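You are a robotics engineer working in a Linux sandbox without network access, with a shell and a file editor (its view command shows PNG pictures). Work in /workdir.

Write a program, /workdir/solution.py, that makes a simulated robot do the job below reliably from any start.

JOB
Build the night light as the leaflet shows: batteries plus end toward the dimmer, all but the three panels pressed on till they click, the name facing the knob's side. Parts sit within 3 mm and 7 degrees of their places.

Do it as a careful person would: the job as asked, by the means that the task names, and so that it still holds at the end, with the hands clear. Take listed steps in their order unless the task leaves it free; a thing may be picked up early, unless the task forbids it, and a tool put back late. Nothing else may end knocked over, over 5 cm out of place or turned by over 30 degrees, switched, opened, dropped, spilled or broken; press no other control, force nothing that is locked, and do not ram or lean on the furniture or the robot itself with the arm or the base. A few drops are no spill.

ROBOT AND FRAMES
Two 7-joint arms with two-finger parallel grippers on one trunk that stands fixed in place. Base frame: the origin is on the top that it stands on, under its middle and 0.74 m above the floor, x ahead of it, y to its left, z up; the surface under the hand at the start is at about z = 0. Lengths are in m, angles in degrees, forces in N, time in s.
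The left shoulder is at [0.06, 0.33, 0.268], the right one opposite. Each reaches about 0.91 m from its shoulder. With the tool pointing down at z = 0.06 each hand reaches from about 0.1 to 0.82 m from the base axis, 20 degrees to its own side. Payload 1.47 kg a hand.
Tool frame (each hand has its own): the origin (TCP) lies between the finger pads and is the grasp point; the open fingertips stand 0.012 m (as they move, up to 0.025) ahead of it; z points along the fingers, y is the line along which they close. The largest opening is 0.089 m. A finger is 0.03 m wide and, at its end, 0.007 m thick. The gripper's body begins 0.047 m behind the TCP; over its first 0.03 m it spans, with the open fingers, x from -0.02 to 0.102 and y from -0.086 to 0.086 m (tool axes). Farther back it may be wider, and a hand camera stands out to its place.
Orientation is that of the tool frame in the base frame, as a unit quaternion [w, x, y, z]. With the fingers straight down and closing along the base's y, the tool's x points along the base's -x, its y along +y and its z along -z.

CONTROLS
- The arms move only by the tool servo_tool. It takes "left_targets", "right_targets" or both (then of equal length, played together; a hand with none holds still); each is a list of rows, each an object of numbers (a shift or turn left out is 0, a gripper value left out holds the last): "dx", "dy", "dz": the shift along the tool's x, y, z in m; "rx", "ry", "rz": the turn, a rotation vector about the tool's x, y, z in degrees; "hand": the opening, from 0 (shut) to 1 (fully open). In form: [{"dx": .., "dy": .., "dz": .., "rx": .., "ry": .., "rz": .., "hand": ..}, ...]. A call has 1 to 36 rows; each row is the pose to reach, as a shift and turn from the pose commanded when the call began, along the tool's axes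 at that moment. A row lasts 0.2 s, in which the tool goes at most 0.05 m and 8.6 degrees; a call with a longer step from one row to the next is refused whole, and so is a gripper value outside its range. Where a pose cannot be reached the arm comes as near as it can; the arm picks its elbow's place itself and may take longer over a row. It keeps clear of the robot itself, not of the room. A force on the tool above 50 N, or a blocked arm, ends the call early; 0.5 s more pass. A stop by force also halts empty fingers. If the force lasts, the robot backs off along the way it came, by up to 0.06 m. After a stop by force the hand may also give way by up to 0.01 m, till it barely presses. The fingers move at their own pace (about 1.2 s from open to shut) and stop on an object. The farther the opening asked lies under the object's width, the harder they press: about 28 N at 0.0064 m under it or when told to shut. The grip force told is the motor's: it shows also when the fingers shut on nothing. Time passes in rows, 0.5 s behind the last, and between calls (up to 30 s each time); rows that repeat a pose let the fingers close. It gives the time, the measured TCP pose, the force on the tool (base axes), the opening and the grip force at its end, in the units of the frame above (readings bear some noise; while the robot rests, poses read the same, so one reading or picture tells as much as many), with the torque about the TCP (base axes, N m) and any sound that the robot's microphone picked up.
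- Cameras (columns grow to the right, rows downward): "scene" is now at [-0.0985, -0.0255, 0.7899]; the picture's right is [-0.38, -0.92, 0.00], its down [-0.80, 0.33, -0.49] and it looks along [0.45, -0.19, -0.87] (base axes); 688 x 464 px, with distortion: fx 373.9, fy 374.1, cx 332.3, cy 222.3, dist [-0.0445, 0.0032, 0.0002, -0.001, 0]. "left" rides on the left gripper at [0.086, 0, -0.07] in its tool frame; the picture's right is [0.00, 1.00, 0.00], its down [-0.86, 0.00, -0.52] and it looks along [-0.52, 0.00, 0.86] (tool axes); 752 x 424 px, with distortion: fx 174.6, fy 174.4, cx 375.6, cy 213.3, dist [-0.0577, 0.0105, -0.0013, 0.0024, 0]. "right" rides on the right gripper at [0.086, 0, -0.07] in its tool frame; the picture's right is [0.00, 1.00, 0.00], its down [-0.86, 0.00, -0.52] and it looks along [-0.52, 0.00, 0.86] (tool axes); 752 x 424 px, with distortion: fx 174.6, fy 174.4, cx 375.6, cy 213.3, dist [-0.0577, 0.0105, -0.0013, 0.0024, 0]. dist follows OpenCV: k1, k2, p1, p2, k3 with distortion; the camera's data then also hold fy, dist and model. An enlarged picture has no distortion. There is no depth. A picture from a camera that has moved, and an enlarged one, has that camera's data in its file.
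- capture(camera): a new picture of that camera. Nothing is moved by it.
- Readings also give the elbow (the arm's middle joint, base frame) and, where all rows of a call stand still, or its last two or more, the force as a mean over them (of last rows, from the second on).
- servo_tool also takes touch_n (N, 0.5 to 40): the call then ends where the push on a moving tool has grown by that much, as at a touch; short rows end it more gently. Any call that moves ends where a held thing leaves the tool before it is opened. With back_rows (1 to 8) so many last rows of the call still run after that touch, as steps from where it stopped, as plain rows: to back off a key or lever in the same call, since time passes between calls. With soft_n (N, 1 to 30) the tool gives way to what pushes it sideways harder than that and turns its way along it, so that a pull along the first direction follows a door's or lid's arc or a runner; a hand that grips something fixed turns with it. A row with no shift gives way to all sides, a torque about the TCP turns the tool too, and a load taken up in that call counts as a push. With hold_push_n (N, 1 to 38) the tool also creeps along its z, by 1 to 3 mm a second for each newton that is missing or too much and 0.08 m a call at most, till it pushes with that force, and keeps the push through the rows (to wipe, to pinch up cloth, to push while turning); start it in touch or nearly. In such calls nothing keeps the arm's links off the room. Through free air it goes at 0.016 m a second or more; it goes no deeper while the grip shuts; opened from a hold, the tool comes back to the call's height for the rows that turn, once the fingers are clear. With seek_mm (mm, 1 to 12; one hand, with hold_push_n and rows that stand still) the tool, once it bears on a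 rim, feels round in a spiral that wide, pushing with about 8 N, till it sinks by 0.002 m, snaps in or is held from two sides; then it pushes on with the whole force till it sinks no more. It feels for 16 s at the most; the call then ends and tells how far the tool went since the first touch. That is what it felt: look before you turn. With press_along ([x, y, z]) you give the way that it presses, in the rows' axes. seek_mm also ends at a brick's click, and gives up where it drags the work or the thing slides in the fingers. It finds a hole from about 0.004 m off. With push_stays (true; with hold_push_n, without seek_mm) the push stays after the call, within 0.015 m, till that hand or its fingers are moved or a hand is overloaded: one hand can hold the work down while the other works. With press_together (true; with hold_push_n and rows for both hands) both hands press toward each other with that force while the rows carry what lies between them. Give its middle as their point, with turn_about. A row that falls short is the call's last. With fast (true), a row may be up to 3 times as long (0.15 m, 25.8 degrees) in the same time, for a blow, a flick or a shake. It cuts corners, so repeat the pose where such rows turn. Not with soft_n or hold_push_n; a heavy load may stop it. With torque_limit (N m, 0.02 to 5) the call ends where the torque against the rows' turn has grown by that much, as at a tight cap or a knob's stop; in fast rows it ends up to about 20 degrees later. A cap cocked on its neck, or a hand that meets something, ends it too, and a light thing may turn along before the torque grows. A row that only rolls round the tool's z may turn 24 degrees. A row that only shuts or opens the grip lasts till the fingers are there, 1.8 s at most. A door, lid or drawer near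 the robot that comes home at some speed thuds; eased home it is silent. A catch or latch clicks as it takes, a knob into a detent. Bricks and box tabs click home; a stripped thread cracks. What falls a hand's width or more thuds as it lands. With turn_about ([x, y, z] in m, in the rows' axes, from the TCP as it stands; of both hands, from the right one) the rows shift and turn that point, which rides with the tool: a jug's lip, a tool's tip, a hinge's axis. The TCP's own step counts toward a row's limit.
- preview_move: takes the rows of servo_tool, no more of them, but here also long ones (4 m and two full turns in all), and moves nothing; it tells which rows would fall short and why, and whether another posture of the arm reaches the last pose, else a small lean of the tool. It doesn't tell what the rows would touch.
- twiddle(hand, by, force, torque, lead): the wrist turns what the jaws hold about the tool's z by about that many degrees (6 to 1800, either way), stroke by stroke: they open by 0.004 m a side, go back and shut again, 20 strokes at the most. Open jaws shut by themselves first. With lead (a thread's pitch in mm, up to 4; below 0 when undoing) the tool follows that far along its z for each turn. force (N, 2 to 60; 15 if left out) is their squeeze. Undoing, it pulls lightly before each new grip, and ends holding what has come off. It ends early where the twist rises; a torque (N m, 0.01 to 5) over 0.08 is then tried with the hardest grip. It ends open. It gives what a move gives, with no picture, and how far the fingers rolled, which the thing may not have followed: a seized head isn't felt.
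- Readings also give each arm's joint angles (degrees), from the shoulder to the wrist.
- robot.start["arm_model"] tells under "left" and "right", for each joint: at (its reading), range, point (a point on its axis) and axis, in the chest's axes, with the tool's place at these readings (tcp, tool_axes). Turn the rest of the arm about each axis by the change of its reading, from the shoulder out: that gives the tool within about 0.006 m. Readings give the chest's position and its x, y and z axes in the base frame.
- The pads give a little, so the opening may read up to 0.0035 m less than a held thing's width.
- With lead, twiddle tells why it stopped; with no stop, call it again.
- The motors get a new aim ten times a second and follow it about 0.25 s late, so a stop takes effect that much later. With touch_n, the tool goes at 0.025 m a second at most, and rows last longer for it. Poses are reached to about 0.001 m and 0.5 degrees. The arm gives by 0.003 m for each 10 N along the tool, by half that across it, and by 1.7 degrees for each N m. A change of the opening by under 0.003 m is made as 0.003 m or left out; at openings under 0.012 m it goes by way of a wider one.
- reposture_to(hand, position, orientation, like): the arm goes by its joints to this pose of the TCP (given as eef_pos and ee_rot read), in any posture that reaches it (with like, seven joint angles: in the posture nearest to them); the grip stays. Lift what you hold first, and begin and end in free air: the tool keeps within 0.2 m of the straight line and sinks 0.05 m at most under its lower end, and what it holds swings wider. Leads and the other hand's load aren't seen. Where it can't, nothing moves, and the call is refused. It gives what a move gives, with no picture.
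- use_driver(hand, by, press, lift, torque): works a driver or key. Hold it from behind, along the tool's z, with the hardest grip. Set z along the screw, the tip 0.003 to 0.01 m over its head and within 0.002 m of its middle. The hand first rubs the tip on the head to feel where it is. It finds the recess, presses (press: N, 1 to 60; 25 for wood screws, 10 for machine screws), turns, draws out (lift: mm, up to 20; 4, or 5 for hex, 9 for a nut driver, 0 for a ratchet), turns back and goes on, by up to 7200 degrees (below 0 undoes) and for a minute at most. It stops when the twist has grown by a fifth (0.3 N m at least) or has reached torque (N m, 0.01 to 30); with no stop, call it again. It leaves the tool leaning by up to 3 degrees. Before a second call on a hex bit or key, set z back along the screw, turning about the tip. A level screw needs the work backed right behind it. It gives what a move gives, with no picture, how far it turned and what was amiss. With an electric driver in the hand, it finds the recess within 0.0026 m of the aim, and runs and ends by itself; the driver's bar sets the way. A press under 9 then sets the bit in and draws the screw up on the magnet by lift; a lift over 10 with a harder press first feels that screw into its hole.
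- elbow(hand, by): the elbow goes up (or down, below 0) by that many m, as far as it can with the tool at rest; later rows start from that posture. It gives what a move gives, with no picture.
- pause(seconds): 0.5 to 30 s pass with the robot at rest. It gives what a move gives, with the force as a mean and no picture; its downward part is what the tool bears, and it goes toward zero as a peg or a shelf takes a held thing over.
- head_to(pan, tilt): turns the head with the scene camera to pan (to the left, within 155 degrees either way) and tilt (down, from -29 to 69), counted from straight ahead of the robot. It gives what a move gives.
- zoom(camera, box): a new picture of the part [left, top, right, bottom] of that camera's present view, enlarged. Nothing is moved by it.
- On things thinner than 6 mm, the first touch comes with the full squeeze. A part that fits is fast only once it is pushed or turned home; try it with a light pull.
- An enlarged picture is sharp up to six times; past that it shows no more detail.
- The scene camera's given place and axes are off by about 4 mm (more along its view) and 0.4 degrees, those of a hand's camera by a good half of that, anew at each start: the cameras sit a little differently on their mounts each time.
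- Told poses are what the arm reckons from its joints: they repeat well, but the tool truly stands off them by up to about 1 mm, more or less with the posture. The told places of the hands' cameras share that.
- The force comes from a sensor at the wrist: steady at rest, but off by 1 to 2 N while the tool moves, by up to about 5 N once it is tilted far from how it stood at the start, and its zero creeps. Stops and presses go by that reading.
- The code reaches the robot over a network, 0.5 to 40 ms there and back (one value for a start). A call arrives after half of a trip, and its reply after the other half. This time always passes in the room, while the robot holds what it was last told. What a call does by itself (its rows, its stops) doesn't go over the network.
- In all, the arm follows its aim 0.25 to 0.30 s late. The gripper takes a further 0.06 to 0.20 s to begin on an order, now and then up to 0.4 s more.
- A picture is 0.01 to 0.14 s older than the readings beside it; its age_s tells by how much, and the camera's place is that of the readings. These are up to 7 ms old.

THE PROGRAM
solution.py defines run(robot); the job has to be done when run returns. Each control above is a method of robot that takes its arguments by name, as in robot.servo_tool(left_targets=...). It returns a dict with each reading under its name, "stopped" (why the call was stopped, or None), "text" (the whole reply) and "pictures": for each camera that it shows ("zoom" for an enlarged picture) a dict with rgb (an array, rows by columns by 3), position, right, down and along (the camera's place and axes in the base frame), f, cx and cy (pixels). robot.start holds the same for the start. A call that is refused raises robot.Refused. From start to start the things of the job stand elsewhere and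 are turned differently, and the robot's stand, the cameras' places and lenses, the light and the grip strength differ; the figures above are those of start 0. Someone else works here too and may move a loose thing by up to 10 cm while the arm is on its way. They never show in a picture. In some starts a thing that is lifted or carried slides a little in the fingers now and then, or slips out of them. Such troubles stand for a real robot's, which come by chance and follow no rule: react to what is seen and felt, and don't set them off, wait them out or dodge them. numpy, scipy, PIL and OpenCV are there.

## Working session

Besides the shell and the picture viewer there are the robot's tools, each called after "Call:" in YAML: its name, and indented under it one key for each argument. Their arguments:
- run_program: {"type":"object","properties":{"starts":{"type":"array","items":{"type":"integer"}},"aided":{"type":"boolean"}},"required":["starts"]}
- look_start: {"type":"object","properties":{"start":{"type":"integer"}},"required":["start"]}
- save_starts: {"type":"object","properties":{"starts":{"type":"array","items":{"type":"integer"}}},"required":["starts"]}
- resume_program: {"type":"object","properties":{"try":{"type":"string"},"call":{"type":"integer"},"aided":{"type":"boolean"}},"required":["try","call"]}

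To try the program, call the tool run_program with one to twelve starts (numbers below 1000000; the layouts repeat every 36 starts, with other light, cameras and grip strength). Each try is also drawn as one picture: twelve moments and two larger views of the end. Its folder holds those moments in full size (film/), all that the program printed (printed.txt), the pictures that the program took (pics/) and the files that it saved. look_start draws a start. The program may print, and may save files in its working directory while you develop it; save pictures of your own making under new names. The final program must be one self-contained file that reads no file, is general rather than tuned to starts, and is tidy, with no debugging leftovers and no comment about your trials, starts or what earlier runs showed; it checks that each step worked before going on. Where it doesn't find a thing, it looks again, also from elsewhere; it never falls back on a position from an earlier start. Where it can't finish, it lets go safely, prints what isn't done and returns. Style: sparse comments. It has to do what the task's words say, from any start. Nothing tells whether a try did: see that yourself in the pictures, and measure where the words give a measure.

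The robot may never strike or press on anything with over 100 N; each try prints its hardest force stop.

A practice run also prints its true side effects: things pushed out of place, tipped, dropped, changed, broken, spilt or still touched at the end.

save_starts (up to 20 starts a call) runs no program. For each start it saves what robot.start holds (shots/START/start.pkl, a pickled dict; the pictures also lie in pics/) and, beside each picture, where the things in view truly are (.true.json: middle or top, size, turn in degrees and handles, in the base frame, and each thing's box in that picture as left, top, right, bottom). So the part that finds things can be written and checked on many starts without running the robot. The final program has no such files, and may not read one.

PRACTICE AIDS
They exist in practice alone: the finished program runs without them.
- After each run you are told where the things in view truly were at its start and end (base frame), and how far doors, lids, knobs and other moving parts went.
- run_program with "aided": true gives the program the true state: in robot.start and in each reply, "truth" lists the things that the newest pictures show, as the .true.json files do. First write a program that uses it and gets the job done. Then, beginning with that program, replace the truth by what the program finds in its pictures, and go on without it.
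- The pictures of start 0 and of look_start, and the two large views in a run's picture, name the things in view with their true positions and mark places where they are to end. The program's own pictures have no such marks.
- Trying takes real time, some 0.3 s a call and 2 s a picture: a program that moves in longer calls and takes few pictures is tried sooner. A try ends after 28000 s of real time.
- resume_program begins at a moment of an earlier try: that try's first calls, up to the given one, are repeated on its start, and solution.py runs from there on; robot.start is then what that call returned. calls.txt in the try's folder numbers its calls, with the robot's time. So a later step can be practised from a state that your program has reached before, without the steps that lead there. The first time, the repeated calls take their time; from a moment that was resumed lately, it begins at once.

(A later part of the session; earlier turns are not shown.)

```bash
cd /workdir; cat src/a_geom.py src/b_solids.py
```

```text
"""Builds the night light: batteries, light strip, cover, knob and three panels."""
import itertools

import cv2
import numpy as np
from scipy.sparse.csgraph import shortest_path
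from scipy.spatial.transform import Rotation

MM = 0.001


# ---------------------------------------------------------------- frames

def unit(v):
    return v / np.maximum(np.linalg.norm(v, axis=-1, keepdims=True), 1e-12)


def frame(xyz=(0, 0, 0), rotation=None):
    T = np.eye(4)
    T[:3, 3] = xyz
    if rotation is not None:
        T[:3, :3] = rotation
    return T


def turn(axis, degrees):
    vector = np.eye(3)["xyz".index(axis)] * degrees
    return Rotation.from_rotvec(vector, degrees=True).as_matrix()


def flat(x, y, z=0.0, yaw=0.0):
    return frame((x, y, z), turn("z", yaw))


def inv(T):
    return frame(-T[:3, :3].T @ T[:3, 3], T[:3, :3].T)


def apply(T, points):
    return np.asarray(points, float) @ T[:3, :3].T + T[:3, 3]


def twist(v):
    return frame(v[:3], Rotation.from_rotvec(v[3:]).as_matrix())


def untwist(T):
    return np.r_[T[:3, 3], Rotation.from_matrix(T[:3, :3]).as_rotvec()]


def yaw_of(T):
    return float(np.degrees(np.arctan2(T[1, 0], T[0, 0])))


def wrap(degrees):
    return (degrees + 180.0) % 360.0 - 180.0


def raised(T, height):
    return frame((0, 0, height)) @ T


def gap_between(A, B):
    d = untwist(inv(A) @ B)
    return float(np.linalg.norm(d[:3])), float(np.degrees(np.linalg.norm(d[3:])))


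# ---------------------------------------------------------------- shapes

COLOURS = {
    "table": (185, 185, 185), "black": (55, 55, 55), "brass": (190, 145, 45),
    "steel": (170, 170, 170), "print": (205, 205, 205), "wood": (178, 142, 96),
    "hole": (60, 48, 34), "white": (220, 220, 220), "led": (220, 180, 65),
    "cell": (45, 80, 168), "pink": (190, 110, 135), "yellow": (178, 157, 50),
    "sky": (100, 152, 200), "hand": (30, 30, 30), "skip": (0, 0, 0),
}
KINDS = list(COLOURS)
KIND = {name: i for i, name in enumerate(KINDS)}
DARK_KINDS = ("black", "hole", "hand")


def contrast_table():
    """The RGB weights that best tell each kind from each other kind; zero where none do."""
    table = np.zeros((len(KINDS), len(KINDS), 3))
    for a, b in itertools.permutations(KINDS, 2):
        step = np.subtract(COLOURS[a], COLOURS[b], dtype=float)
        dark = (a in DARK_KINDS) + (b in DARK_KINDS)
        if dark == 0:
            step -= 0.9 * step.mean()
        if dark < 2 and "skip" not in (a, b) and np.linalg.norm(step) > 30:
            table[KIND[a], KIND[b]] = unit(step)
    return table


CONTRAST = contrast_table()


class Solid:
    """A convex prism, given in mm by its anticlockwise outline and its two heights."""

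    def __init__(self, kind, outline, z0, z1, place=np.eye(4), pitch=2.5, edges=True):
        self.kind = KIND[kind]
        outline = np.asarray(outline, float) * MM
        count = len(outline)
        low = apply(place, np.c_[outline, np.full(count, z0 * MM)])
        high = apply(place, np.c_[outline, np.full(count, z1 * MM)])
        up = place[:3, 2]
        sides = unit(np.cross(np.roll(low, -1, 0) - low, up))
        self.corners = np.vstack([low, high])
        self.normals = np.vstack([sides, -up, up])
        self.offsets = np.r_[np.sum(sides * low, 1), -up @ low[0], up @ high[0]]
        samples = [np.zeros((0, 12))]
        for i in range(count if edges else 0):
            j = (i + 1) % count
            for a, b, n1, n2 in ((low[i], low[j], sides[i], -up), (high[i], high[j], sides[i], up),
                                 (low[i], high[i], sides[i], sides[i - 1])):
                length = np.linalg.norm(b - a)
                if length > 0.6 * MM:
                    n = max(1, int(length / (pitch * MM) + 0.37))
                    points = a + np.outer((np.arange(n) + 0.5) / n, b - a)
                    samples.append(np.c_[points, np.tile(np.r_[unit(b - a), n1, n2], (n, 1))])
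        self.samples = np.vstack(samples)

    def depth(self, eye, rays):
        slope = rays @ self.normals.T
        t = (self.offsets - self.normals @ eye) / np.where(np.abs(slope) < 1e-12, 1e-12, slope)
        enter = np.where(slope < 0, t, -np.inf).max(1)
        leave = np.where(slope < 0, np.inf, t).min(1)
        return np.where((enter < leave) & (enter > 0), enter, np.inf)

    def distance(self, points):
        """Never more than the true distance; below zero inside."""
        return (points @ self.normals.T - self.offsets).max(-1)


def rectangle(x0, x1, y0, y1):
    return [(x0, y0), (x1, y0), (x1, y1), (x0, y1)]


def circle(x, y, radius, count=24, start=0.0, sweep=360.0):
    angles = np.radians(start + np.linspace(0, sweep, count, endpoint=sweep < 360))
    return np.c_[x + radius * np.cos(angles), y + radius * np.sin(angles)]


def block(kind, x, y, length, width, z0, z1, **options):
    outline = rectangle(x - length / 2, x + length / 2, y - width / 2, y + width / 2)
    return Solid(kind, outline, z0, z1, **options)


def post(kind, x, y, radius, z0, z1, count=24, **options):
    return Solid(kind, circle(x, y, radius, count), z0, z1, **options)


def first_hit(eye, rays, groups):
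    """Kind and depth of what each ray meets first; groups hold (solids, pose)."""
    depth = np.full(len(rays), np.inf)
    kind = np.full(len(rays), KIND["table"])
    for solids, pose in groups:
        local_eye, local_rays = apply(inv(pose), eye), rays @ pose[:3, :3]
        for solid in solids:
            d = solid.depth(local_eye, local_rays)
            nearer = d < depth
            depth[nearer], kind[nearer] = d[nearer], solid.kind
    return kind, depth


# ---------------------------------------------------------------- fitting shapes to pictures

class View:
    """An undistorted picture with its camera's pose (x right, y down, z ahead)."""

    def __init__(self, rgb, pose, focal, centre, hiders=()):
        self.rgb, self.pose, self.focal = rgb, pose, focal
        self.centre, self.hiders = np.asarray(centre, float), list(hiders)
        self.smooth = cv2.GaussianBlur(rgb, (0, 0), 0.7)

    @property
    def eye(self):
        return self.pose[:3, 3]

    def pixels(self, points):
        local = (np.asarray(points) - self.eye) @ self.pose[:3, :3]
        return self.centre + self.focal * local[..., :2] / np.maximum(local[..., 2:], 1e-4)

    def rays(self, pixels):
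        xy = (np.asarray(pixels, float) - self.centre) / self.focal
        return unit(np.concatenate([xy, np.ones_like(xy[..., :1])], -1) @ self.pose[:3, :3].T)

    def on_level(self, pixels, z):
        rays = self.rays(pixels)
        return self.eye + rays * ((z - self.eye[2]) / np.minimum(rays[..., 2:], -1e-3))

    def contains(self, pixels, margin=0.0):
        size = np.array(self.rgb.shape[1::-1]) - 1
        return np.all((pixels >= margin) & (pixels <= size - margin), -1)

    def sample(self, pixels, image=None):
        pixels = pixels.astype(np.float32)
        image = self.smooth if image is None else image
        return cv2.remap(image, pixels[..., 0], pixels[..., 1], cv2.INTER_LINEAR,
                         borderMode=cv2.BORDER_REPLICATE)


def outline_in(view, solids, pose, others=()):
    """The points of the solids' outlines that this view should show as edges."""
    samples = np.vstack([s.samples for s in solids])
    owner = np.repeat(np.arange(len(solids)), [len(s.samples) for s in solids])
    sight = samples[:, :3] - apply(inv(pose), view.eye)
    keep = np.sum(sight * samples[:, 6:9], 1) * np.sum(sight * samples[:, 9:], 1) < 0
    keep &= view.contains(view.pixels(apply(pose, samples[:, :3])), 3)
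    index = np.flatnonzero(keep)
    samples, sight = samples[index], sight[index]
    out = unit(np.cross(samples[:, 3:6], sight))
    out *= np.sign(np.sum(out * (samples[:, 6:9] + samples[:, 9:]), 1))[:, None]
    points, out = apply(pose, samples[:, :3]), out @ pose[:3, :3].T
    offsets = np.array([-0.25, 0.25, -0.6, 1.2])[:, None, None] * MM
    rays = unit(points + offsets * out - view.eye).reshape(-1, 3)
    groups = [(solids, pose), *others, *view.hiders]
    kind, depth = (a.reshape(4, -1) for a in first_hit(view.eye, rays, groups))
    own = np.array([s.kind for s in solids])[owner[index]]
    distance = np.linalg.norm(sight, axis=1)
    weights = CONTRAST[own, kind[1]]
    keep = (kind[0] == own) & (kind[2] == own) & (kind[1] == kind[3]) & weights.any(1)
    keep &= depth[1] > distance - 1.5 * MM
    return dict(point=samples[keep, :3], tangent=samples[keep, 3:6], out=out[keep],
                weights=weights[keep], owner=owner[index][keep], index=index[keep])


def find_edges(view, outline, pose, reach):
    """Adds to an outline the planes through the eye in which its edges were found."""
    points = apply(pose, outline["point"])
    tangent = outline["tangent"] @ pose[:3, :3].T
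    at = view.pixels(points)
    along = unit(view.pixels(points + MM * tangent) - at)
    across = along[:, ::-1] * (1, -1)
    scale = np.sum((view.pixels(points + MM * outline["out"]) - at) * across, 1) / MM
    across, scale = across * np.sign(scale)[:, None], np.abs(scale)
    span = np.maximum(reach * scale, 2.0)
    stride = max(0.5, np.median(span) / 24)
    half = max(2, int(round(min(0.5 * MM * np.median(scale), 2.0) / stride)))
    count = int(min(span.max(), 2 * np.median(span)) / stride) + half + 1
    steps = np.arange(-count, count + 1) * stride
    line = at[:, None] + steps[:, None] * across[:, None]
    side = np.clip(0.5 * MM * scale, 0.5, 2.5)[:, None, None] * along[:, None]
    profile = sum(view.sample(line + k * side) for k in (-1, 0, 1)) / 3
    signal = np.einsum("nkc,nc->nk", profile, outline["weights"])
    kernel = np.r_[np.ones(half), 0, -np.ones(half)][None] / half
    response = cv2.filter2D(signal, -1, kernel, borderType=cv2.BORDER_REPLICATE)
    peak = (response >= np.roll(response, 1, 1)) & (response > np.roll(response, -1, 1))
    peak &= (np.abs(steps) <= span[:, None]) & view.contains(line, 1)
    peak[:, :half] = peak[:, -half:] = False
    merit = np.minimum(response, 40) + 0.15 * response
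    merit = np.where(peak, merit * (1 - 0.5 * (steps / span[:, None]) ** 2), -1)
    rows, best = np.arange(len(at)), np.clip(merit.argmax(1), 1, len(steps) - 2)
    before, top, after = (response[rows, best + k] for k in (-1, 0, 1))
    shift = 0.5 * (before - after) / np.minimum(before - 2 * top + after, -1e-6)
    found = at + (steps[best] + np.clip(shift, -1, 1) * stride)[:, None] * across
    plane = unit(np.cross(view.rays(found), view.rays(found + along))) @ view.pose[:3, :3]
    seen = (merit[rows, best] > 0) & (top > 8)
    return dict(outline, plane=plane, seen=seen, grain=np.maximum(0.12 * MM, 0.35 / scale))


def edge_errors(edges, pose_in_camera):
    """Misses of the edges in m, and how they change with the thing's and the camera's pose."""
    plane = edges["plane"]
    in_camera = apply(pose_in_camera, edges["point"])
    local = plane @ pose_in_camera[:3, :3]
    by_thing = np.c_[local, np.cross(edges["point"], local)]
    by_camera = -np.c_[plane, np.cross(in_camera, plane)]
    return np.sum(plane * in_camera, 1), by_thing, by_camera


def robust_weights(edges, error, width):
    width = np.maximum(width, 4 * edges["grain"])
    return edges["seen"] * np.clip(1 - (error / width) ** 2, 0, 1) ** 2 / (3 * edges["grain"]) ** 2


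def spread(mm, degrees):
    return np.r_[np.multiply(mm, MM), np.radians(degrees)]


class Fit:
    def __init__(self, pose, score=0.0, count=0, shares=None, covariance=None):
        self.pose, self.score, self.count = pose, score, count
        self.shares, self.covariance = shares or {}, covariance


def fit_pose(views, solids, guess, freedom, reaches=(5, 3, 1.5, 0.8), others=()):
    """Moves the solids from guess, as far as freedom lets them, onto the views' edges."""
    pose, stiffness = guess, np.diag(1 / freedom ** 2)
    for reach in np.multiply(reaches, MM):
        found = []
        for view in views:
            outline = outline_in(view, solids, pose, others)
            if len(outline["point"]):
                found.append((view, find_edges(view, outline, pose, reach)))
        if not found:
            return Fit(pose)
        for width in reach * np.array([1.5, 1.0, 0.7, 0.5, 0.5]):
            H, g = stiffness.copy(), stiffness @ untwist(inv(guess) @ pose)
            for view, edges in found:
                error, J, _ = edge_errors(edges, inv(view.pose) @ pose)
                weighted = J.T * robust_weights(edges, error, width)
                H, g = H + weighted @ J, g + weighted @ error
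            pose = pose @ twist(-np.linalg.solve(H, g))
    good, kinds = [], []
    for view, edges in found:
        error = edge_errors(edges, inv(view.pose) @ pose)[0]
        good.append(edges["seen"] & (np.abs(error) < np.maximum(0.45 * MM, 2.5 * edges["grain"])))
        kinds.append(np.array([s.kind for s in solids])[edges["owner"]])
    good, kinds = np.concatenate(good), np.concatenate(kinds)
    shares = {KINDS[k]: good[kinds == k].mean() for k in set(kinds) if np.sum(kinds == k) >= 6}
    return Fit(pose, good.mean(), int(good.sum()), shares, np.linalg.inv(H))
```

```bash
cd /workdir; cat src/c_arms.py src/d_parts.py src/e_room.py
```

```text
# ---------------------------------------------------------------- the arms' kinematics and bulk

HANDS = ("left", "right")
DOWN = np.diag([-1.0, 1.0, -1.0])
JOINT_REACH = np.array([0.5, 0.5, 0.35, 0.4, 0.25, 0.25, 0.1])


def pointing_down(xyz, yaw):
    """The tool pose whose camera looks toward yaw."""
    return frame(xyz, turn("z", yaw) @ DOWN)


def tip_lead(opening):
    """How far the fingertips stand ahead of the TCP."""
    return np.sqrt(0.055 ** 2 - (opening / 2 - 0.009) ** 2) - 0.0299


def chain(first, last=None, count=1):
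    return np.linspace(first, first if last is None else last, count) * MM


def hand_balls(opening):
    """Balls (x, y, z, radius) in the tool frame that cover the hand behind its fingers."""
    half, back = opening / 2 / MM, (tip_lead(opening) - tip_lead(0.018)) / MM
    balls = [chain((86, 0, -72, 22)), chain((68, 0, -92, 12), (42, 0, -125, 12), 3),
             chain((-45, 0, -105, 27)), chain((0, 0, -105, 40), (0, 0, -145, 46), 2)]
    for side in (-1, 1):
        balls += [chain((0, side * 27, -72, 28), (0, side * 24, -110, 34), 2),
                  chain((0, side * (half + 10), back - 26, 16), (0, side * (half + 27), back - 50, 16), 2),
                  chain((0, side * (half / 2 + 42), back / 2 - 80, 16))]
    return np.vstack(balls)


def finger_balls(opening):
    lead = tip_lead(opening)
    return np.array([(x, side * (opening / 2 + 0.0035), lead - z, 0.004 + z / 10)
                     for x in (-0.01, 0, 0.01) for side in (-1, 1) for z in (0.004, 0.014, 0.026)])


# By link, in mm from the shoulder of the upright left arm; the right arm is its mirror image.
ARM_BALLS = [
    (0, chain((0, 0, -245, 68), (0, 0, -140, 52), 3)),
    (1, chain((0, 15, -75, 54), (0, 40, 0, 54), 2)),
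    (2, chain((0, -25, 0, 50))), (2, chain((0, -80, 0, 50), (0, -65, 110, 50), 3)),
    (2, chain((0, 0, 115, 50), (0, 0, 190, 50), 2)),
    (3, chain((10, -25, 245, 56))), (3, chain((52, -30, 293, 48), (52, 20, 293, 48), 2)),
    (4, chain((52, 72, 293, 48), (-20, 55, 380, 46), 3)),
    (4, chain((-20, 0, 380, 48), (-25, 0, 480, 46), 3)),
    (5, chain((-25, 50, 525, 36))), (5, chain((-25, 75, 580, 34), (-25, 65, 636, 42), 2)),
    (6, chain((-25, -5, 636, 50))), (6, chain((-101, 0, 620, 46), (-101, 0, 700, 44), 2)),
]
MAST_BALLS = np.vstack([chain((-15, 0, 25, 52)), chain((50, 0, 100, 30), (-70, 0, 100, 36), 4),
                        chain((-25, 0, 140, 26), (-140, 0, 720, 26), 16), chain((-130, 0, 790, 80))])


def spun(axis, angles):
    """Rotation matrices about one axis, or one axis each, by angles in radians."""
    return Rotation.from_rotvec(axis * angles[:, None]).as_matrix()


def dots(a, b):
    return np.sum(a * b, -1)


class Arm:
    def __init__(self, model, chest):
        self.range = np.radians(model["range"])
        self.points, self.axes = np.add(model["point"], chest), unit(np.array(model["axis"]))
        upright = self.links(-np.radians([model["at"]]))[0]
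        self.points = np.array([apply(T, p) for T, p in zip(upright, self.points)])
        self.axes = np.array([T[:3, :3] @ a for T, a in zip(upright, self.axes)])
        tool_axes = Rotation.from_matrix(np.transpose(model["tool_axes"])).as_matrix()
        self.tool = upright[7] @ frame(np.add(model["tcp"], chest), tool_axes)
        self.shoulder = self.points[1]
        self.ball_link = np.concatenate([[link] * len(balls) for link, balls in ARM_BALLS])
        balls = np.vstack([balls for _, balls in ARM_BALLS])
        self.sense = np.sign(self.axes[0, 2])
        self.ball_centre, self.ball_radius = self.shoulder + balls[:, :3] * (1, -self.sense, 1), balls[:, 3]

    def links(self, q):
        """For postures q (n by 7, radians): how the eight links have moved from standing upright."""
        T = np.tile(np.eye(4), (len(q), 8, 1, 1))
        for i, (point, axis) in enumerate(zip(self.points, self.axes)):
            T[:, i + 1, :3, :3] = spun(axis, q[:, i])
            T[:, i + 1, :3, 3] = point - T[:, i + 1, :3, :3] @ point
            T[:, i + 1] = T[:, i] @ T[:, i + 1]
        return T

    def tool_at(self, q):
        return self.links(np.atleast_2d(q))[:, 7] @ self.tool

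    def balls(self, q):
        T = self.links(np.atleast_2d(q))[:, self.ball_link]
        return np.einsum("nkij,kj->nki", T[..., :3, :3], self.ball_centre) + T[..., :3, 3]

    def postures(self, tool, rolls=np.radians(np.arange(-172, 173, 2.0))):
        """Every posture within the joints' ranges that has the tool there and its last joint at one of rolls."""
        shoulder, elbow, wrist, flange = self.points[[1, 3, 4, 6]]
        moved = tool @ inv(self.tool)
        link6 = moved[:3, :3] @ spun(self.axes[6], -rolls)
        reach = apply(moved, flange) + link6 @ (wrist - flange) - shoulder
        upper, fore = elbow - shoulder, wrist - elbow
        lengths = np.linalg.norm(upper), np.linalg.norm(fore)
        cosine = (dots(reach, reach) - lengths[0] ** 2 - lengths[1] ** 2) / (2 * np.prod(lengths))
        bend = np.arccos(np.clip(cosine, -1, 1)) + np.arctan2(upper[0], upper[2]) - np.arctan2(fore[0], fore[2])
        link4 = spun(self.axes[3], bend)
        bent, line = unit(upper + link4 @ fore), unit(reach)
        swung = spun(unit(np.cross(bent, line)), np.arccos(np.clip(dots(bent, line), -1, 1)))
        a, b = swung @ link4 @ self.axes[4], link6 @ self.axes[5]
        fixed = dots(a, line) * dots(b, line)
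        by_cos, by_sin = dots(a, b) - fixed, dots(np.cross(line, a), b)
        ratio = -fixed / np.maximum(np.hypot(by_cos, by_sin), 1e-9)
        real, sense, found = (np.abs(cosine) < 0.995) & (np.abs(ratio) <= 1), self.sense, []
        for side, lean in itertools.product((-1, 1), repeat=2):
            U = spun(line, np.arctan2(by_sin, by_cos) + side * np.arccos(np.clip(ratio, -1, 1))) @ swung
            W = np.swapaxes(U @ link4, 1, 2) @ link6
            found.append(np.c_[sense * np.arctan2(lean * U[:, 1, 2], lean * U[:, 0, 2]),
                               lean * np.arccos(np.clip(U[:, 2, 2], -1, 1)),
                               sense * np.arctan2(lean * U[:, 2, 1], -lean * U[:, 2, 0]), bend,
                               sense * np.arctan2(-W[:, 0, 1], W[:, 1, 1]),
                               np.arctan2(-W[:, 2, 0], W[:, 2, 2]), rolls][real])
        q = np.vstack(found)
        return q[np.all((q > self.range[:, 0] + 0.03) & (q < self.range[:, 1] - 0.03), 1)]


# ---------------------------------------------------------------- the things of the job
# Each has its origin under its middle. On the base x points to the dimmer and -y to the knob's side.

CELL_PLACES, CELL_ROW, SLOT_ROW, DIMMER = (-60.2, 1.8), -11, 13, (68, -11)
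SLOTS = {"moon": (-64, 27.4), "name": (0, 51.4), "star": (64, 19.4)}
CELLS, PANELS = ("first battery", "second battery"), ("star", "name", "moon")
LYING = frame((0, 0, 7 * MM), turn("y", 90))
UPRIGHT = frame(rotation=turn("x", 90))
SHEET = frame((0, -95 * MM, 2 * MM), turn("x", 62))


def base_solids():
    solids = [block("black", 0, 0, 196, 58, 2.5, 7, pitch=3), block("black", 0, 0, 187, 49, 7, 13, edges=False)]
    for x in (-60, 60):
        solids += [post("black", x, SLOT_ROW, 4.5, 13, 17, 12, edges=False),
                   post("skip", x, SLOT_ROW, 2.3, 17, 22.5, 12, edges=False)]
    for x in CELL_PLACES:
        solids += [block("steel", x - 27.7, CELL_ROW, 1.6, 9.6, 26, 26.3, pitch=1.5),
                   block("brass", x + 27.7, CELL_ROW, 1.6, 9.6, 26, 26.3, pitch=1.5),
                   block("print", x - 9.53, CELL_ROW, 3, 0.9, 13, 13.05, pitch=1),
                   block("print", x + 9.53, CELL_ROW, 3.3, 0.9, 13, 13.05, pitch=1),
                   block("print", x + 9.53, CELL_ROW, 0.9, 3.3, 13, 13.05, pitch=1)]
        solids += [block("black", x + dx, CELL_ROW + dy, 6, 3, 13, 25, edges=False)
                   for dx in (-17.5, 17.5) for dy in (-8.9, 8.9)]
    return solids + [post("black", *DIMMER, 8, 13, 24.5, edges=False), post("steel", *DIMMER, 8, 24.5, 24.8),
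                     post("skip", *DIMMER, 4.5, 24.8, 43.5, 12, edges=False),
                     post("skip", *DIMMER, 3, 43.5, 52, 12, edges=False)]


def cell_solids():
    return [post("cell", 0, 0, 7, -24.4, 10.25, 32, place=LYING), post("white", 0, 0, 7, 10.25, 24.4, 32, place=LYING),
            post("skip", 0, 0, 2.5, 24.4, 25.7, 8, place=LYING, edges=False)]


def strip_solids():
    return [block("white", 0, 0, 156, 14, 0, 13.2)] + [
        block("led", 14 * i, 0, 4.35, 4.35, 13.2, 13.6, pitch=1.5) for i in range(-5, 6)]


def cover_solids():
    return [block("wood", 0, 0, 196, 58, 0, 36, pitch=3), post("hole", *DIMMER, 5.6, 36, 36.02)] + [
        block("hole", x, SLOT_ROW, length, 5, 36, 36.02, pitch=1.5) for x, length in SLOTS.values()]


def knob_solids():
    return [post("black", 0, 0, 10.6, 0, 8), post("steel", 0, 0, 10.5, 8, 17)]


def panel_solids(kind, slot, outlines):
    tab = rectangle(0.7 - slot / 2, slot / 2 - 0.7, 0, 12)
    return [Solid(kind, outline, -2, 2, UPRIGHT) for outline in [tab, *outlines]]


def star_outlines():
    inner, outer = circle(0, 56, 12, 5, 54), circle(0, 56, 25, 5, 90)
    return [[(-13, 12), (13, 12), (7, 39), (-7, 39)], [(-7, 39), (7, 39), (7, 50), (-7, 50)], inner] + [
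        [inner[i], outer[i], inner[(i + 1) % 5]] for i in range(5)]


SOLIDS = {
    "base": base_solids(), **dict.fromkeys(CELLS, cell_solids()), "strip": strip_solids(),
    "cover": cover_solids(), "knob": knob_solids(),
    "star": panel_solids("pink", SLOTS["star"][1], star_outlines()),
    "name": panel_solids("sky", SLOTS["name"][1], [[(-36, 12), (36, 12), *circle(0, 74, 36, 19, 0, 180)]]),
    "moon": panel_solids("yellow", SLOTS["moon"][1], [[(-17, 12), (17, 12), (8.5, 38), (-8.5, 38)], circle(0, 59, 23, 32)]),
    "stand": [block("wood", 0, 0, 260, 50, 0, 17, pitch=4)],
    "board": [block("wood", 0, 0, 90, 100, 0, 6, pitch=4)],
    "leaflet": [block("skip", 0, 148.5, 420, 297, -2, 0, place=SHEET, edges=False)],
}


def box(length, width, z0, z1, x=0, y=0, place=np.eye(4)):
    """A box given in mm, as the pose of its middle and its half sizes."""
    return place @ frame(np.array([x, y, (z0 + z1) / 2]) * MM), np.array([length, width, z1 - z0]) / 2 * MM


# The leaflet's second box stands for its prop and for the wall behind it.
BULK = {
    "base": [box(196, 58, 0, 27), box(16, 16, 0, 52, *DIMMER)], **dict.fromkeys(CELLS, [box(51, 14, 0, 14)]),
    "strip": [box(156, 14, 0, 14)], "cover": [box(196, 58, 0, 36)], "knob": [box(21, 21, 0, 17)],
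    "star": [box(48, 4, 0, 81)], "name": [box(72, 4, 0, 110)], "moon": [box(46, 4, 0, 82)],
    "stand": [box(260, 50, 0, 17)], "board": [box(90, 100, 0, 6)],
    "leaflet": [box(420, 297, -40, 0, y=148.5, place=SHEET), box(2400, 400, 0, 2000, y=275)],
}


def seat(x, y, z):
    return frame(np.array([x, y, z]) * MM)


SEATS = {
    **{name: seat(x, CELL_ROW, 17) for name, x in zip(CELLS, CELL_PLACES)},
    "strip": seat(0, SLOT_ROW, 17.2), "cover": seat(0, 0, 8), "knob": seat(*DIMMER, 45),
    **{name: seat(SLOTS[name][0], SLOT_ROW, 32) for name in PANELS},
}


# ---------------------------------------------------------------- planning free ways

def other(hand):
    return HANDS[1 - HANDS.index(hand)]


def balls_round(name):
    """Balls that cover a part, in its own frame."""
    pose, half = BULK[name][0]
    cell = max(2 * half.min(), 0.012)
    counts = np.ceil(2 * half / cell - 0.1).astype(int)
    grid = itertools.product(*[((np.arange(n) + 0.5) / n * 2 - 1) * h for n, h in zip(counts, half)])
    centres = apply(pose, list(grid))
    return np.c_[centres, np.full(len(centres), 0.85 * np.linalg.norm(half / counts))]


def ball_gaps(centres, radii, other_centres, other_radii):
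    """For each posture, the least gap between two sets of balls."""
    squares = dots(centres, centres)[..., None] + dots(other_centres, other_centres)[..., None, :]
    squares = squares - 2 * centres @ np.swapaxes(other_centres, -1, -2)
    return (np.sqrt(np.maximum(squares, 0)) - radii[:, None] - other_radii).min((1, 2))


def box_gaps(centres, radii, boxes):
    gaps = np.full(len(centres), 1.0)
    for pose, half in boxes:
        out = np.abs(apply(inv(pose), centres)) - half
        distance = np.linalg.norm(np.maximum(out, 0), axis=-1) + np.minimum(out.max(-1), 0)
        gaps = np.minimum(gaps, (distance - radii).min(1))
    return gaps


def awkwardness(q):
    degrees = np.degrees(np.abs(q))
    return (degrees[:, 2] + 2 * degrees[:, 4] + 12 * np.maximum(degrees[:, 6] - 156, 0)
            + 12 * np.maximum(degrees[:, 3] - 170, 0) + 1000 * (q[:, 5] < 0)) / 100


class Room:
    """What stands where, as far as it is known, and how clear of it an arm can move."""

    def __init__(self, arms):
        self.arms = arms
        self.poses, self.posture, self.opening = {}, {}, {}
        self.load = dict.fromkeys(HANDS)
        self.random = np.random.default_rng(0)

    def boxes(self, ignore=()):
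        return [(pose @ place, half) for name, pose in self.poses.items() if name not in ignore
                for place, half in BULK[name]]

    def hand_bulk(self, opening, load):
        balls = [hand_balls(opening), finger_balls(opening)]
        if load:
            part = balls_round(load[0])
            balls.append(np.c_[apply(load[1], part[:, :3]), part[:, 3]])
        return np.vstack(balls)

    def bulk(self, hand, q, opening, load):
        """The centres for each posture, the radii and the link of all balls of an arm; 8 is the fingers and load."""
        arm, balls = self.arms[hand], self.hand_bulk(opening, load)
        tool = arm.tool_at(q)
        carried = balls[:, :3] @ np.swapaxes(tool[:, :3, :3], 1, 2) + tool[:, None, :3, 3]
        link = np.where(np.arange(len(balls)) < len(hand_balls(opening)), 7, 8)
        return (np.concatenate([arm.balls(q), carried], 1), np.r_[arm.ball_radius, balls[:, 3]],
                np.r_[arm.ball_link, link])

    def standing(self, hand, q=None):
        centres, radii, _ = self.bulk(hand, self.posture[hand] if q is None else q, self.opening[hand], self.load[hand])
        return np.c_[centres[0], radii]

    def clearance(self, hand, q, opening, load=None, touching=None, partner=None):
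        """The least gap for each posture. With touching, fingers and load may meet the table and those things."""
        centres, radii, link = self.bulk(hand, q, opening, load)
        robot = np.vstack([MAST_BALLS, self.standing(other(hand), partner)])
        body, tips = (link > 1) & (link < 8), link == 8
        gaps = [ball_gaps(centres[:, link > 0], radii[link > 0], robot[:, :3], robot[:, 3]),
                box_gaps(centres[:, body], radii[body], self.boxes()),
                box_gaps(centres[:, tips], radii[tips], self.boxes(touching or ())) + (0.008 if touching else 0),
                (centres[..., 2] - radii)[:, body if touching else link > 1].min(1)]
        for far, near in ((link >= 5, link <= 2), (link >= 7, link <= 4), (link == 4, link <= 1)):
            gaps.append(ball_gaps(centres[:, far], radii[far], centres[:, near], radii[near]))
        return np.min(gaps, 0)

    def easy_postures(self, hand, tool):
        q = self.arms[hand].postures(tool)
        cost = awkwardness(q)
        order = np.argsort(cost)
        order = order[cost[order] < 2.2]
        return q[np.r_[order[:2], order[2::3]][:9]]

    def posture_near(self, hand, tool, q):
        found = self.arms[hand].postures(tool, q[6] + np.radians(np.arange(-12, 12.1, 1)))
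        steps = np.abs(found - q) @ (0.3, 1, 0.3, 1, 1, 1, 2)
        return found[steps.argmin()] if len(found) and np.abs(found - q)[steps.argmin()].max() < 1.0 else None

    def rest_postures(self, hand):
        """Postures with the hand high over its own shoulder."""
        inward = -90 * np.sign(self.arms[hand].shoulder[1]) * self.arms[hand].sense
        return np.radians([(inward + swing, lean, 0, 45 - lean / 2, 0, 135 - lean / 2, 0)
                           for swing in (0, 35, -35, 70, -70) for lean in (-20, -44, 0)])

    def way(self, hand, goal):
        """Postures to pass on the way to goal, or None."""
        start, state = self.posture[hand], (self.opening[hand], self.load[hand])
        ends = self.clearance(hand, np.array([start, goal]), *state)
        for margin in (0.03, 0.015, 0.005):
            def free(a, b):
                q = np.linspace(a, b, int(np.abs(b - a) @ JOINT_REACH / 0.025) + 2)
                slack = [gap - 0.002 + 0.12 * np.abs(q - end) @ JOINT_REACH for end, gap in zip((start, goal), ends)]
                return np.all(self.clearance(hand, q, *state) >= np.minimum(margin, np.minimum(*slack)))

            found = [goal] if free(start, goal) else self.search(hand, start, goal, free, margin)
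            if found:
                return found
        return None

    def search(self, hand, start, goal, free, margin):
        """The shortest free way through a net of raised and random postures, checked as it is needed."""
        nodes = [start, goal]
        for q, height in itertools.product((start, goal), (0.05, 0.12, 0.22)):
            lifted = self.posture_near(hand, raised(self.arms[hand].tool_at(q)[0], height), q)
            nodes += [] if lifted is None else [lifted]
        low, high = np.minimum(start, goal) - 0.5, np.maximum(start, goal) + 0.5
        q = self.random.uniform(low, high, (160, 7))
        q[:, 1], q[:, 3] = self.random.uniform((-0.9, 0.8), (0.8, 2.8), (160, 2)).T
        q[:, 2], q[:, 4], q[:, 5], q[:, 6] = 0, 0, np.pi - q[:, 1] - q[:, 3], np.clip(q[:, 6], -2.8, 2.8)
        q = q[(q[:, 5] > 0.1) & (q[:, 5] < 2.8) & (np.abs(q[:, 0]) < 2.9)]
        q = q[self.clearance(hand, q, self.opening[hand], self.load[hand]) > margin + 0.01]
        nodes = np.vstack([nodes, q[:50]])
        lengths, checked = np.abs(nodes[:, None] - nodes) @ JOINT_REACH + 0.1, set()
        for _ in range(120):
            before = shortest_path(lengths, indices=0, return_predecessors=True)[1]
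            if before[1] < 0:
                break
            route = [1]
            while route[0]:
                route.insert(0, before[route[0]])
            for a, b in zip(route, route[1:]):
                if (a, b) not in checked and not free(nodes[a], nodes[b]):
                    lengths[a, b] = lengths[b, a] = 0
                    break
                checked.add((a, b))
            else:
                return list(nodes[route[1:]])
        return None
```

```bash
cd /workdir; cat dev/env.py dev/feas.py dev/build.py dev/lay.py exp/common.py exp/e6.py dev/meas.py dev/last.sh; ls runs
```

```text
import sys,glob,pickle,time,json; sys.path.insert(0,'/workdir/dev')
for _f in sorted(glob.glob('/workdir/src/*.py')): exec(compile(open(_f).read(),_f,'exec'))
from lay import truth
from mont import mont
np.set_printoptions(precision=2,suppress=True,linewidth=170)
NAMES={'night light base':'base','wooden cover':'cover','white light strip':'strip','dimmer knob':'knob','pink star panel':'star','yellow moon panel':'moon','blue name panel':'name','panel stand':'stand','battery board':'board','leaflet':'leaflet'}
def true_poses(T):
    P={}; cells=list(CELLS)
    for t in T:
        n=cells.pop(0) if t['name']=='battery' else NAMES.get(t['name'])
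        if n: P[n]=flat(*t['centre'][:2],0.006 if n in CELLS else 0.005 if n in PANELS else 0,t['yaw'])
    return P
def start_of(s): return pickle.load(open(f'/workdir/shots/{s}/start.pkl','rb'))
def room_of(s):
    st=start_of(s); R=Room({h:Arm(st['arm_model'][h],np.array(st['chest position'])) for h in HANDS}); R.poses=true_poses(truth(s))
    for h in HANDS: R.posture[h]=np.radians(st[h+'_joint angles']); R.opening[h]=.089
    return R
from env import *
GR={CELLS[0]:(4,.026,(0,)),CELLS[1]:(4,.026,(0,)),'strip':(7.7,.026,(0,)),'cover':(18,.072,(0,)),'knob':(4,.034,(0,)),'star':(51,.018,(0,)),'name':(78,.018,(0,)),'moon':(52,.018,(0,))}
def best(R,h,T,op,touch,hover=.06):
    out=-1
    Q=R.easy_postures(h,T)
    if not len(Q): return -1,None
    rests=R.rest_postures(other(h))
    c=np.max([R.clearance(h,Q,op,None,touch,p) for p in rests[[0,1,3,6]]],0)
    c2=np.minimum(c,.03)-.004*awkwardness(Q)
    i=c2.argmax(); return c[i],Q[i]
for s in range(36):
    R=room_of(s); t0=time.time(); line=f'{s:2d} '
    sc=[R.clearance(h,R.posture[h][None],.089)[0] for h in HANDS]
    ways=[]
    for h in HANDS:
        Q=R.rest_postures(h); c=R.clearance(h,Q,.089); i=np.argmax(np.minimum(c,.04)); w=R.way(h,Q[i]); ways.append((int(i),len(w) if w else None)); R.posture[h]=Q[i]
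    line+=f'start {sc[0]*1e3:3.0f} {sc[1]*1e3:3.0f} {ways} | '; built=['base']
    for n in [*CELLS,'strip','cover','knob',*PANELS]:
        z,op,_=GR[n]; res={}
        for h in HANDS:
            yaws=range(0,360,30) if n=='knob' else (0,180)
            G=[pointing_down((0,0,z*MM+tip_lead(op-.012)),y) for y in yaws]
            a=[best(R,h,R.poses[n]@g,op,[n,'board','stand'][:3 if n in (*CELLS,*PANELS) else 1])[0] for g in G]
            b=[best(R,h,R.poses['base']@SEATS[n]@g,op,built+[n])[0] for g in G]
            if n in('knob','strip','star'): res[h]=(max(a),max(b))
            else: k=np.argmax(np.minimum(a,b)); res[h]=(a[k],b[k])
        h=max(res,key=lambda h:min(res[h])); m=min(res[h])
        line+=f'{n[:2]}:{h[0]}{m*1e3:3.0f} ' if m>.008 else f'{n[:2]}:!!{[(k[0],round(v[0]*1e3),round(v[1]*1e3)) for k,v in res.items()]} '
        R.poses[n]=R.poses['base']@SEATS[n]; built.append(n)
    print(line,f'{time.time()-t0:.1f}s',flush=True)
import sys,glob
files=sorted(glob.glob('/workdir/src/*.py'))+sys.argv[1:]
open('/workdir/solution.py','w').write(''.join(open(f).read() for f in files))
import json,glob,pickle,numpy as np
def truth(s):
    d={}
    for c in ('scene','left','right'):
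        for t in json.load(open(f'/workdir/shots/{s}/pics/000_{c}.true.json'))['things']:
            d[(t['name'],tuple(t['centre']))]=t
    return list(d.values())
if __name__=='__main__':
  for s in range(36):
    try: T=truth(s)
    except Exception as e: continue
    st=pickle.load(open(f'/workdir/shots/{s}/start.pkl','rb'))
    print('== start',s,st['left_eef_pos'],st['right_eef_pos'],st['head pan, tilt'])
    for t in sorted(T,key=lambda t:t['name']):
        if s<4 or t['name'] in('night light base',): print('   ',t['name'],t['centre'],t['size'],t['yaw'],t['tilt'],{k:v for k,v in t.items() if k not in('name','centre','size','yaw','tilt','box','foot_top_z')})

import pickle
np.set_printoptions(precision=2, suppress=True, linewidth=170)
def quat(T):
    x, y, z, w = Rotation.from_matrix(T[:3, :3]).as_quat(); return [float(w), float(x), float(y), float(z)]
class X:
    def __init__(s, robot):
        s.r = robot; s.last = robot.start
        st = robot.start
        s.A = {h: Arm(st['arm_model'][h], np.array(st['chest position'])) for h in HANDS} if 'arm_model' in st else None
        s.cmd = {h: s.pose(h) for h in HANDS}
    def pose(s, h):
        q = s.last[h + '_ee_rot']; return frame(s.last[h + '_eef_pos'], Rotation.from_quat([*q[1:], q[0]]).as_matrix())
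    def q(s, h): return np.radians(s.last[h + '_joint angles'])
    def natural(s, h, T):
        q = s.A[h].postures(T); c = np.abs(q[:, [2, 4]]).sum(1) + 3 * np.maximum(np.abs(q[:, 6]) - 2.7, 0); return q[c.argmin()]
    def show(s, h, tag=''):
        L = s.last
        extra = [l for l in L['text'].split('\n') if l.strip() and not l.startswith(('time', 'left_', 'right_', 'chest', 'head pan', 'left joints', 'right joints', 'stopped in'))]
        print(f"{tag} t={L['time']:.1f} {h[0]}", (np.array(L[h + '_eef_pos']) * 1e3).round(1), 'F', L[h + '_ft_force'], 'M', L[h + '_moment'], 'op', L[h + '_opening'], (L['stopped'] or '')[:70], extra or '')
    def jump(s, h, T, q=None):
        q = s.natural(h, T) if q is None else q; t = s.last['time']; q0 = s.q(h)
        try:
            s.last = s.r.reposture_to(hand=h, position=[float(a) for a in T[:3, 3]], orientation=quat(T), like=[float(a) for a in np.degrees(q)])
        except s.r.Refused as e:
            print('REFUSED', e); return False
        s.cmd[h] = T
        0 and print('jump', h, 'dt', round(s.last['time'] - t, 2), 'maxdq', np.degrees(np.abs(q - q0).max()).round(1), 'qerr', np.degrees(s.q(h) - q), 'err', untwist(inv(T) @ s.pose(h)) * [1e3, 1e3, 1e3, 57.3, 57.3, 57.3], s.last['stopped'])
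        return True
    def line(s, h, T, hand=None, step=.03, astep=8., minrows=1, rest=0, tag='', **kw):
        d = untwist(inv(s.cmd[h]) @ T); d[3:] = np.degrees(d[3:])
        n = int(max(minrows, np.ceil(np.linalg.norm(d[:3]) / step), np.ceil(np.linalg.norm(d[3:]) / astep)))
        rows = [dict(zip(('dx', 'dy', 'dz', 'rx', 'ry', 'rz'), map(float, d * min(i, n) / n))) for i in range(1, n + 1 + rest)]
        if hand is not None:
            for r in rows: r['hand'] = float(hand / .089)
        s.last = s.r.servo_tool(**{h + '_targets': rows}, **kw)
        s.cmd[h] = s.pose(h) if s.last['stopped'] or 'hold_push_n' in kw or 'reach' in s.last['text'] else T
        s.show(h, tag)
    def grip(s, h, w, tag='grip'):
        s.last = s.r.servo_tool(**{h + '_targets': [{'hand': float(min(1, w / .089))}]}); s.show(h, tag)
    def save(s, name, pic, h=None):
        pic = dict(pic, reading={k: v for k, v in s.last.items() if k not in ('pictures', 'text', 'arm_model')})
        if h in HANDS: pic['tcp'] = (s.pose(h)[:3, 3], s.pose(h)[:3, :3]); pic['hand'] = h
        pickle.dump(pic, open(name + '.pkl', 'wb')); cv2.imwrite(name + '.png', pic['rgb'][:, :, ::-1])
    def cap(s, cam, name):
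        r = s.r.capture(camera=cam); s.save(name, r['pictures'][cam], cam); return r
    def zoom(s, cam, box, name):
        r = s.r.zoom(camera=cam, box=[int(b) for b in box]); s.save(name, r['pictures']['zoom'], cam); return r
    def zoom_at(s, h, P, size, name):
        T = s.pose(h); d = apply(inv(T), P) - [.086, 0, -.07]; z = d @ [-.517, 0, .856]; u = np.array([d[1], d @ [-.856, 0, -.517]]) / z
        u = u * (1 - .0577 * (u @ u)) * 174.6 + [375.6, 213.3]; w = size / z * 174.6 / 2
        return s.zoom(h, np.clip([u[0] - w, u[1] - w * .56, u[0] + w, u[1] + w * .56], 0, [752, 424, 752, 424]), name)
def at(T, x, y, z, yaw=0):
    P = T @ flat(x * MM, y * MM, z * MM, yaw); return pointing_down(P[:3, 3], yaw_of(P))
def own_press(x, h, T, z0, top=45):
    x.line(h, raised(T, z0 + .006)); x.grip(h, 0)
    x.line(h, raised(T, z0 - .008), step=.002, touch_n=3, tag='touch')
    start = x.cmd[h].copy(); side = unit((x.A[h].shoulder - start[:3, 3]) * [1, 1, 0]); off = np.zeros(3)
    for f in np.arange(8, top + 1, 7.):
        F = np.array(x.last[h + '_ft_force'])
        off += (f - F[2]) * .0005 * (.35 * side - [0, 0, 1]) + .00025 * F * [1, 1, 0]
        x.line(h, frame(off) @ start, step=.004, tag=f'push{f} {off * 1e3}')
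        if 'heard' in x.last: break
    x.line(h, start, step=.006, tag='unload')
    x.line(h, raised(start, .06), tag='up60')
BASE = flat(.2443, -.0658, 0, 77)
def run(robot):
    x = X(robot)
    x.jump('right', pointing_down((.385, -.236, .2), 270)); x.grip('right', .02)
    x.grip('left', .036)
    knob = flat(.188, .361, 0, 0)
    x.jump('left', at(knob, 0, 0, 150, 120)); print(x.last['left_joint angles'])
    x.line('left', at(knob, 0, 0, 24.9 + 4, 120)); x.zoom_at('left', knob[:3, 3], .1, 'b0'); print(x.last['left_joint angles'])
    x.grip('left', 0); x.line('left', at(knob, 0, 0, 150, 120))
    x.jump('left', at(BASE, 68, -11, 150, 0)); P = apply(BASE, [.068, -.011, .05])
    x.line('left', at(BASE, 68, -11, 86, 0)); x.zoom_at('left', P, .1, 'b1'); x.zoom_at('right', P, .1, 'b2')
    for z in np.arange(84, 60, -1.5):
        x.line('left', at(BASE, 68, -11, z, 0), rest=1, tag=f'z{z}')
        if abs(x.last['left_ft_force'][2]) > 4: break
    z = x.pose('left')[2, 3]
    x.line('left', at(BASE, 68, -11, z * 1e3, 0)); x.grip('left', .03)
    own_press(x, 'left', at(BASE, 68, -11, 0, 0), z + .013)
    x.zoom_at('left', P, .1, 'b3')
    x.jump('left', pointing_down((.28, .17, .12), 160))
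    star = flat(.464, -.131, 0, -84)
    x.jump('right', at(star, 0, 0, 200, 180))
    x.line('right', at(star, 0, 0, 56 + 24.9, 180)); x.zoom_at('right', star[:3, 3] + [0, 0, .05], .15, 'b4')
    x.grip('right', 0); x.line('right', at(star, 0, 0, 200, 180)); x.zoom_at('right', star[:3, 3] + [0, 0, .17], .15, 'b5')
    x.jump('right', at(BASE, 64, 13, 200, 0)); P = apply(BASE, [.064, .013, .05])
    x.line('right', at(BASE, 64, 13, 81 + 27 + 12 + 6, 0)); x.zoom_at('right', P, .15, 'b6'); x.zoom_at('left', P + [0, 0, .02], .18, 'b7')
    for z in np.arange(123, 100, -2):
        x.line('right', at(BASE, 64, 13, z, 0), rest=1, tag=f'z{z}')
        if abs(x.last['right_ft_force'][2]) > 5: break
    x.zoom_at('right', P, .15, 'b8')
import sys,pickle; sys.path.insert(0,'/workdir/dev')
exec(open('/workdir/src/a_geom.py').read()+open('/workdir/src/b_solids.py').read())
from scipy.optimize import least_squares
np.set_printoptions(precision=2,suppress=True,linewidth=170)
def L(n,r='006_start27'):
    p=pickle.load(open(f'/workdir/runs/{r}/{n}.pkl','rb'))
    R=Rotation.from_matrix(np.c_[p['right'],p['down'],p['along']]).as_matrix()
    v=View(p['rgb'].astype(np.float32),frame(p['position'],R),p['f'],(p['cx'],p['cy'])); v.told=v.pose.copy(); v.name=n; v.tcp=p.get('tcp')
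    return v
def draw(v,solids,pose,reach=1.0,others=(),gam=0.7):
    im=(255*(np.clip(v.rgb[:,:,::-1],0,255)/255)**gam).astype(np.uint8).copy()
    o=outline_in(v,solids,pose,others)
    if len(o['point'])==0: return im
    e=find_edges(v,o,pose,reach*MM); err=edge_errors(e,inv(v.pose)@pose)[0]
    for u,s,r in zip(v.pixels(apply(pose,o['point'])),e['seen'],err):
        cv2.circle(im,tuple(int(round(a*16)) for a in u),14,(0,255,0) if s and abs(r)<.3*MM else (0,160,255) if s else (0,0,255),-1,cv2.LINE_AA,4)
    return im
def bundle(views,build,dims,pose,cam=np.zeros(6),free=(),freecam=True,reaches=(4,2.5,1.5,1,.7,.7),pfree=spread((50,50,.01),(.01,.01,20)),perview=0.0,others=()):
    dims=dict(dims); guess=pose; PV=np.zeros((len(views),3))
    for reach in reaches:
        S=build(dims); F=[]
        for v,pv in zip(views,PV):
            v.pose=frame(pv)@v.told@twist(cam); o=outline_in(v,S,pose,others); F.append(find_edges(v,o,pose,reach*MM))
        base=np.vstack([s.samples for s in S])[:,:3]; D=[]
        for k in free:
            for h in(1e-3,-1e-3):
                A=np.vstack([s.samples for s in build({**dims,k:dims[k]+h})])[:,:3]
                if A.shape==base.shape and np.abs(A-base).max()<1e-4: D.append((A-base)/h);break
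            else: raise Exception(k)
        D=np.array(D).reshape(len(free),len(base),3); dd=np.zeros(len(free)); nv=len(views); n=12+len(free)+3*nv
        for w in reach*MM*np.array([1.5,1,.7,.5,.5]):
            pri=np.r_[1/pfree**2,1/spread((3,3,3),(.4,.4,.4))**2*(1 if freecam else 1e12),np.full(len(free),1/3**2),np.full(3*nv,1/max(perview*MM,1e-8)**2)]
            H=np.diag(pri); g=pri*np.r_[untwist(inv(guess)@pose),cam if freecam else 0*cam,dd,PV.ravel()]; E=[]
            for i,(v,e) in enumerate(zip(views,F)):
                v.pose=frame(PV[i])@v.told@twist(cam); Dv=D[:,e['index']]
                e2=dict(e,point=e['point']+np.einsum('k,knc->nc',dd,Dv)); err,Jt,Jc=edge_errors(e2,inv(v.pose)@pose)
                Jv=np.zeros((len(err),3*nv)); Jv[:,3*i:3*i+3]=-e['plane']@v.pose[:3,:3].T
                J=np.c_[Jt,Jc,np.einsum('nc,knc->nk',Jt[:,:3],Dv),Jv]; W=robust_weights(e,err,w); H+=(J.T*W)@J; g+=(J.T*W)@err; E.append((np.sqrt(np.sum(W*err**2)/W.sum())*1e3,(W>0).mean()))
            x=-np.linalg.solve(H,g); pose=pose@twist(x[:6]); cam=cam+x[6:12]; dd+=x[12:12+len(free)]; PV+=x[12+len(free):].reshape(-1,3)
        for k,d in zip(free,dd): dims[k]+=d
    sd=np.sqrt(np.diag(np.linalg.inv(H)))
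    print('pose',pose[:3,3]*1e3,round(yaw_of(pose),2),'cam',cam[:3]*1e3,np.degrees(cam[3:]));print('rms',np.array(E).T)
    if perview: print('pv',PV.T*1e3)
    print({k:(round(float(dims[k]),2),round(float(s),2)) for k,s in zip(free,sd[12:])})
    return pose,cam,dims
def wire(v,solids,pose,sc=1,im=None,col=(0,255,0),gam=0.55):
    if im is None: im=cv2.resize((255*(np.clip(v.rgb[:,:,::-1],0,255)/255)**gam).astype(np.uint8),None,fx=sc,fy=sc,interpolation=cv2.INTER_CUBIC)
    for s in solids:
        u=(v.pixels(apply(pose,s.corners))+.5)*sc-.5; n=len(u)//2; U=[tuple(int(round(a*16)) for a in p) for p in np.clip(u,-5000,5000)]
        for i in range(n):
            for a,b in((i,(i+1)%n),(n+i,n+(i+1)%n))+(((i,n+i),) if n<12 else ()): cv2.line(im,U[a],U[b],col,1,cv2.LINE_AA,4)
    return im
R=$(ls -d /workdir/runs/* | tail -1); echo $R; cut -c1-${W:-200} $R/printed.txt; tail -1 $R/calls.txt; ls $R/b*.png >/dev/null 2>&1 && python3 /workdir/dev/mont.py /workdir/pics/m.png ${1:-3} ${2:-0.7} $(ls -v $R/b*.png)
002_start1
004_start0
005_start27
006_start27
007_start27
008_start27
009_start27
010_start27
011_start27
012_start27
013_start27
```

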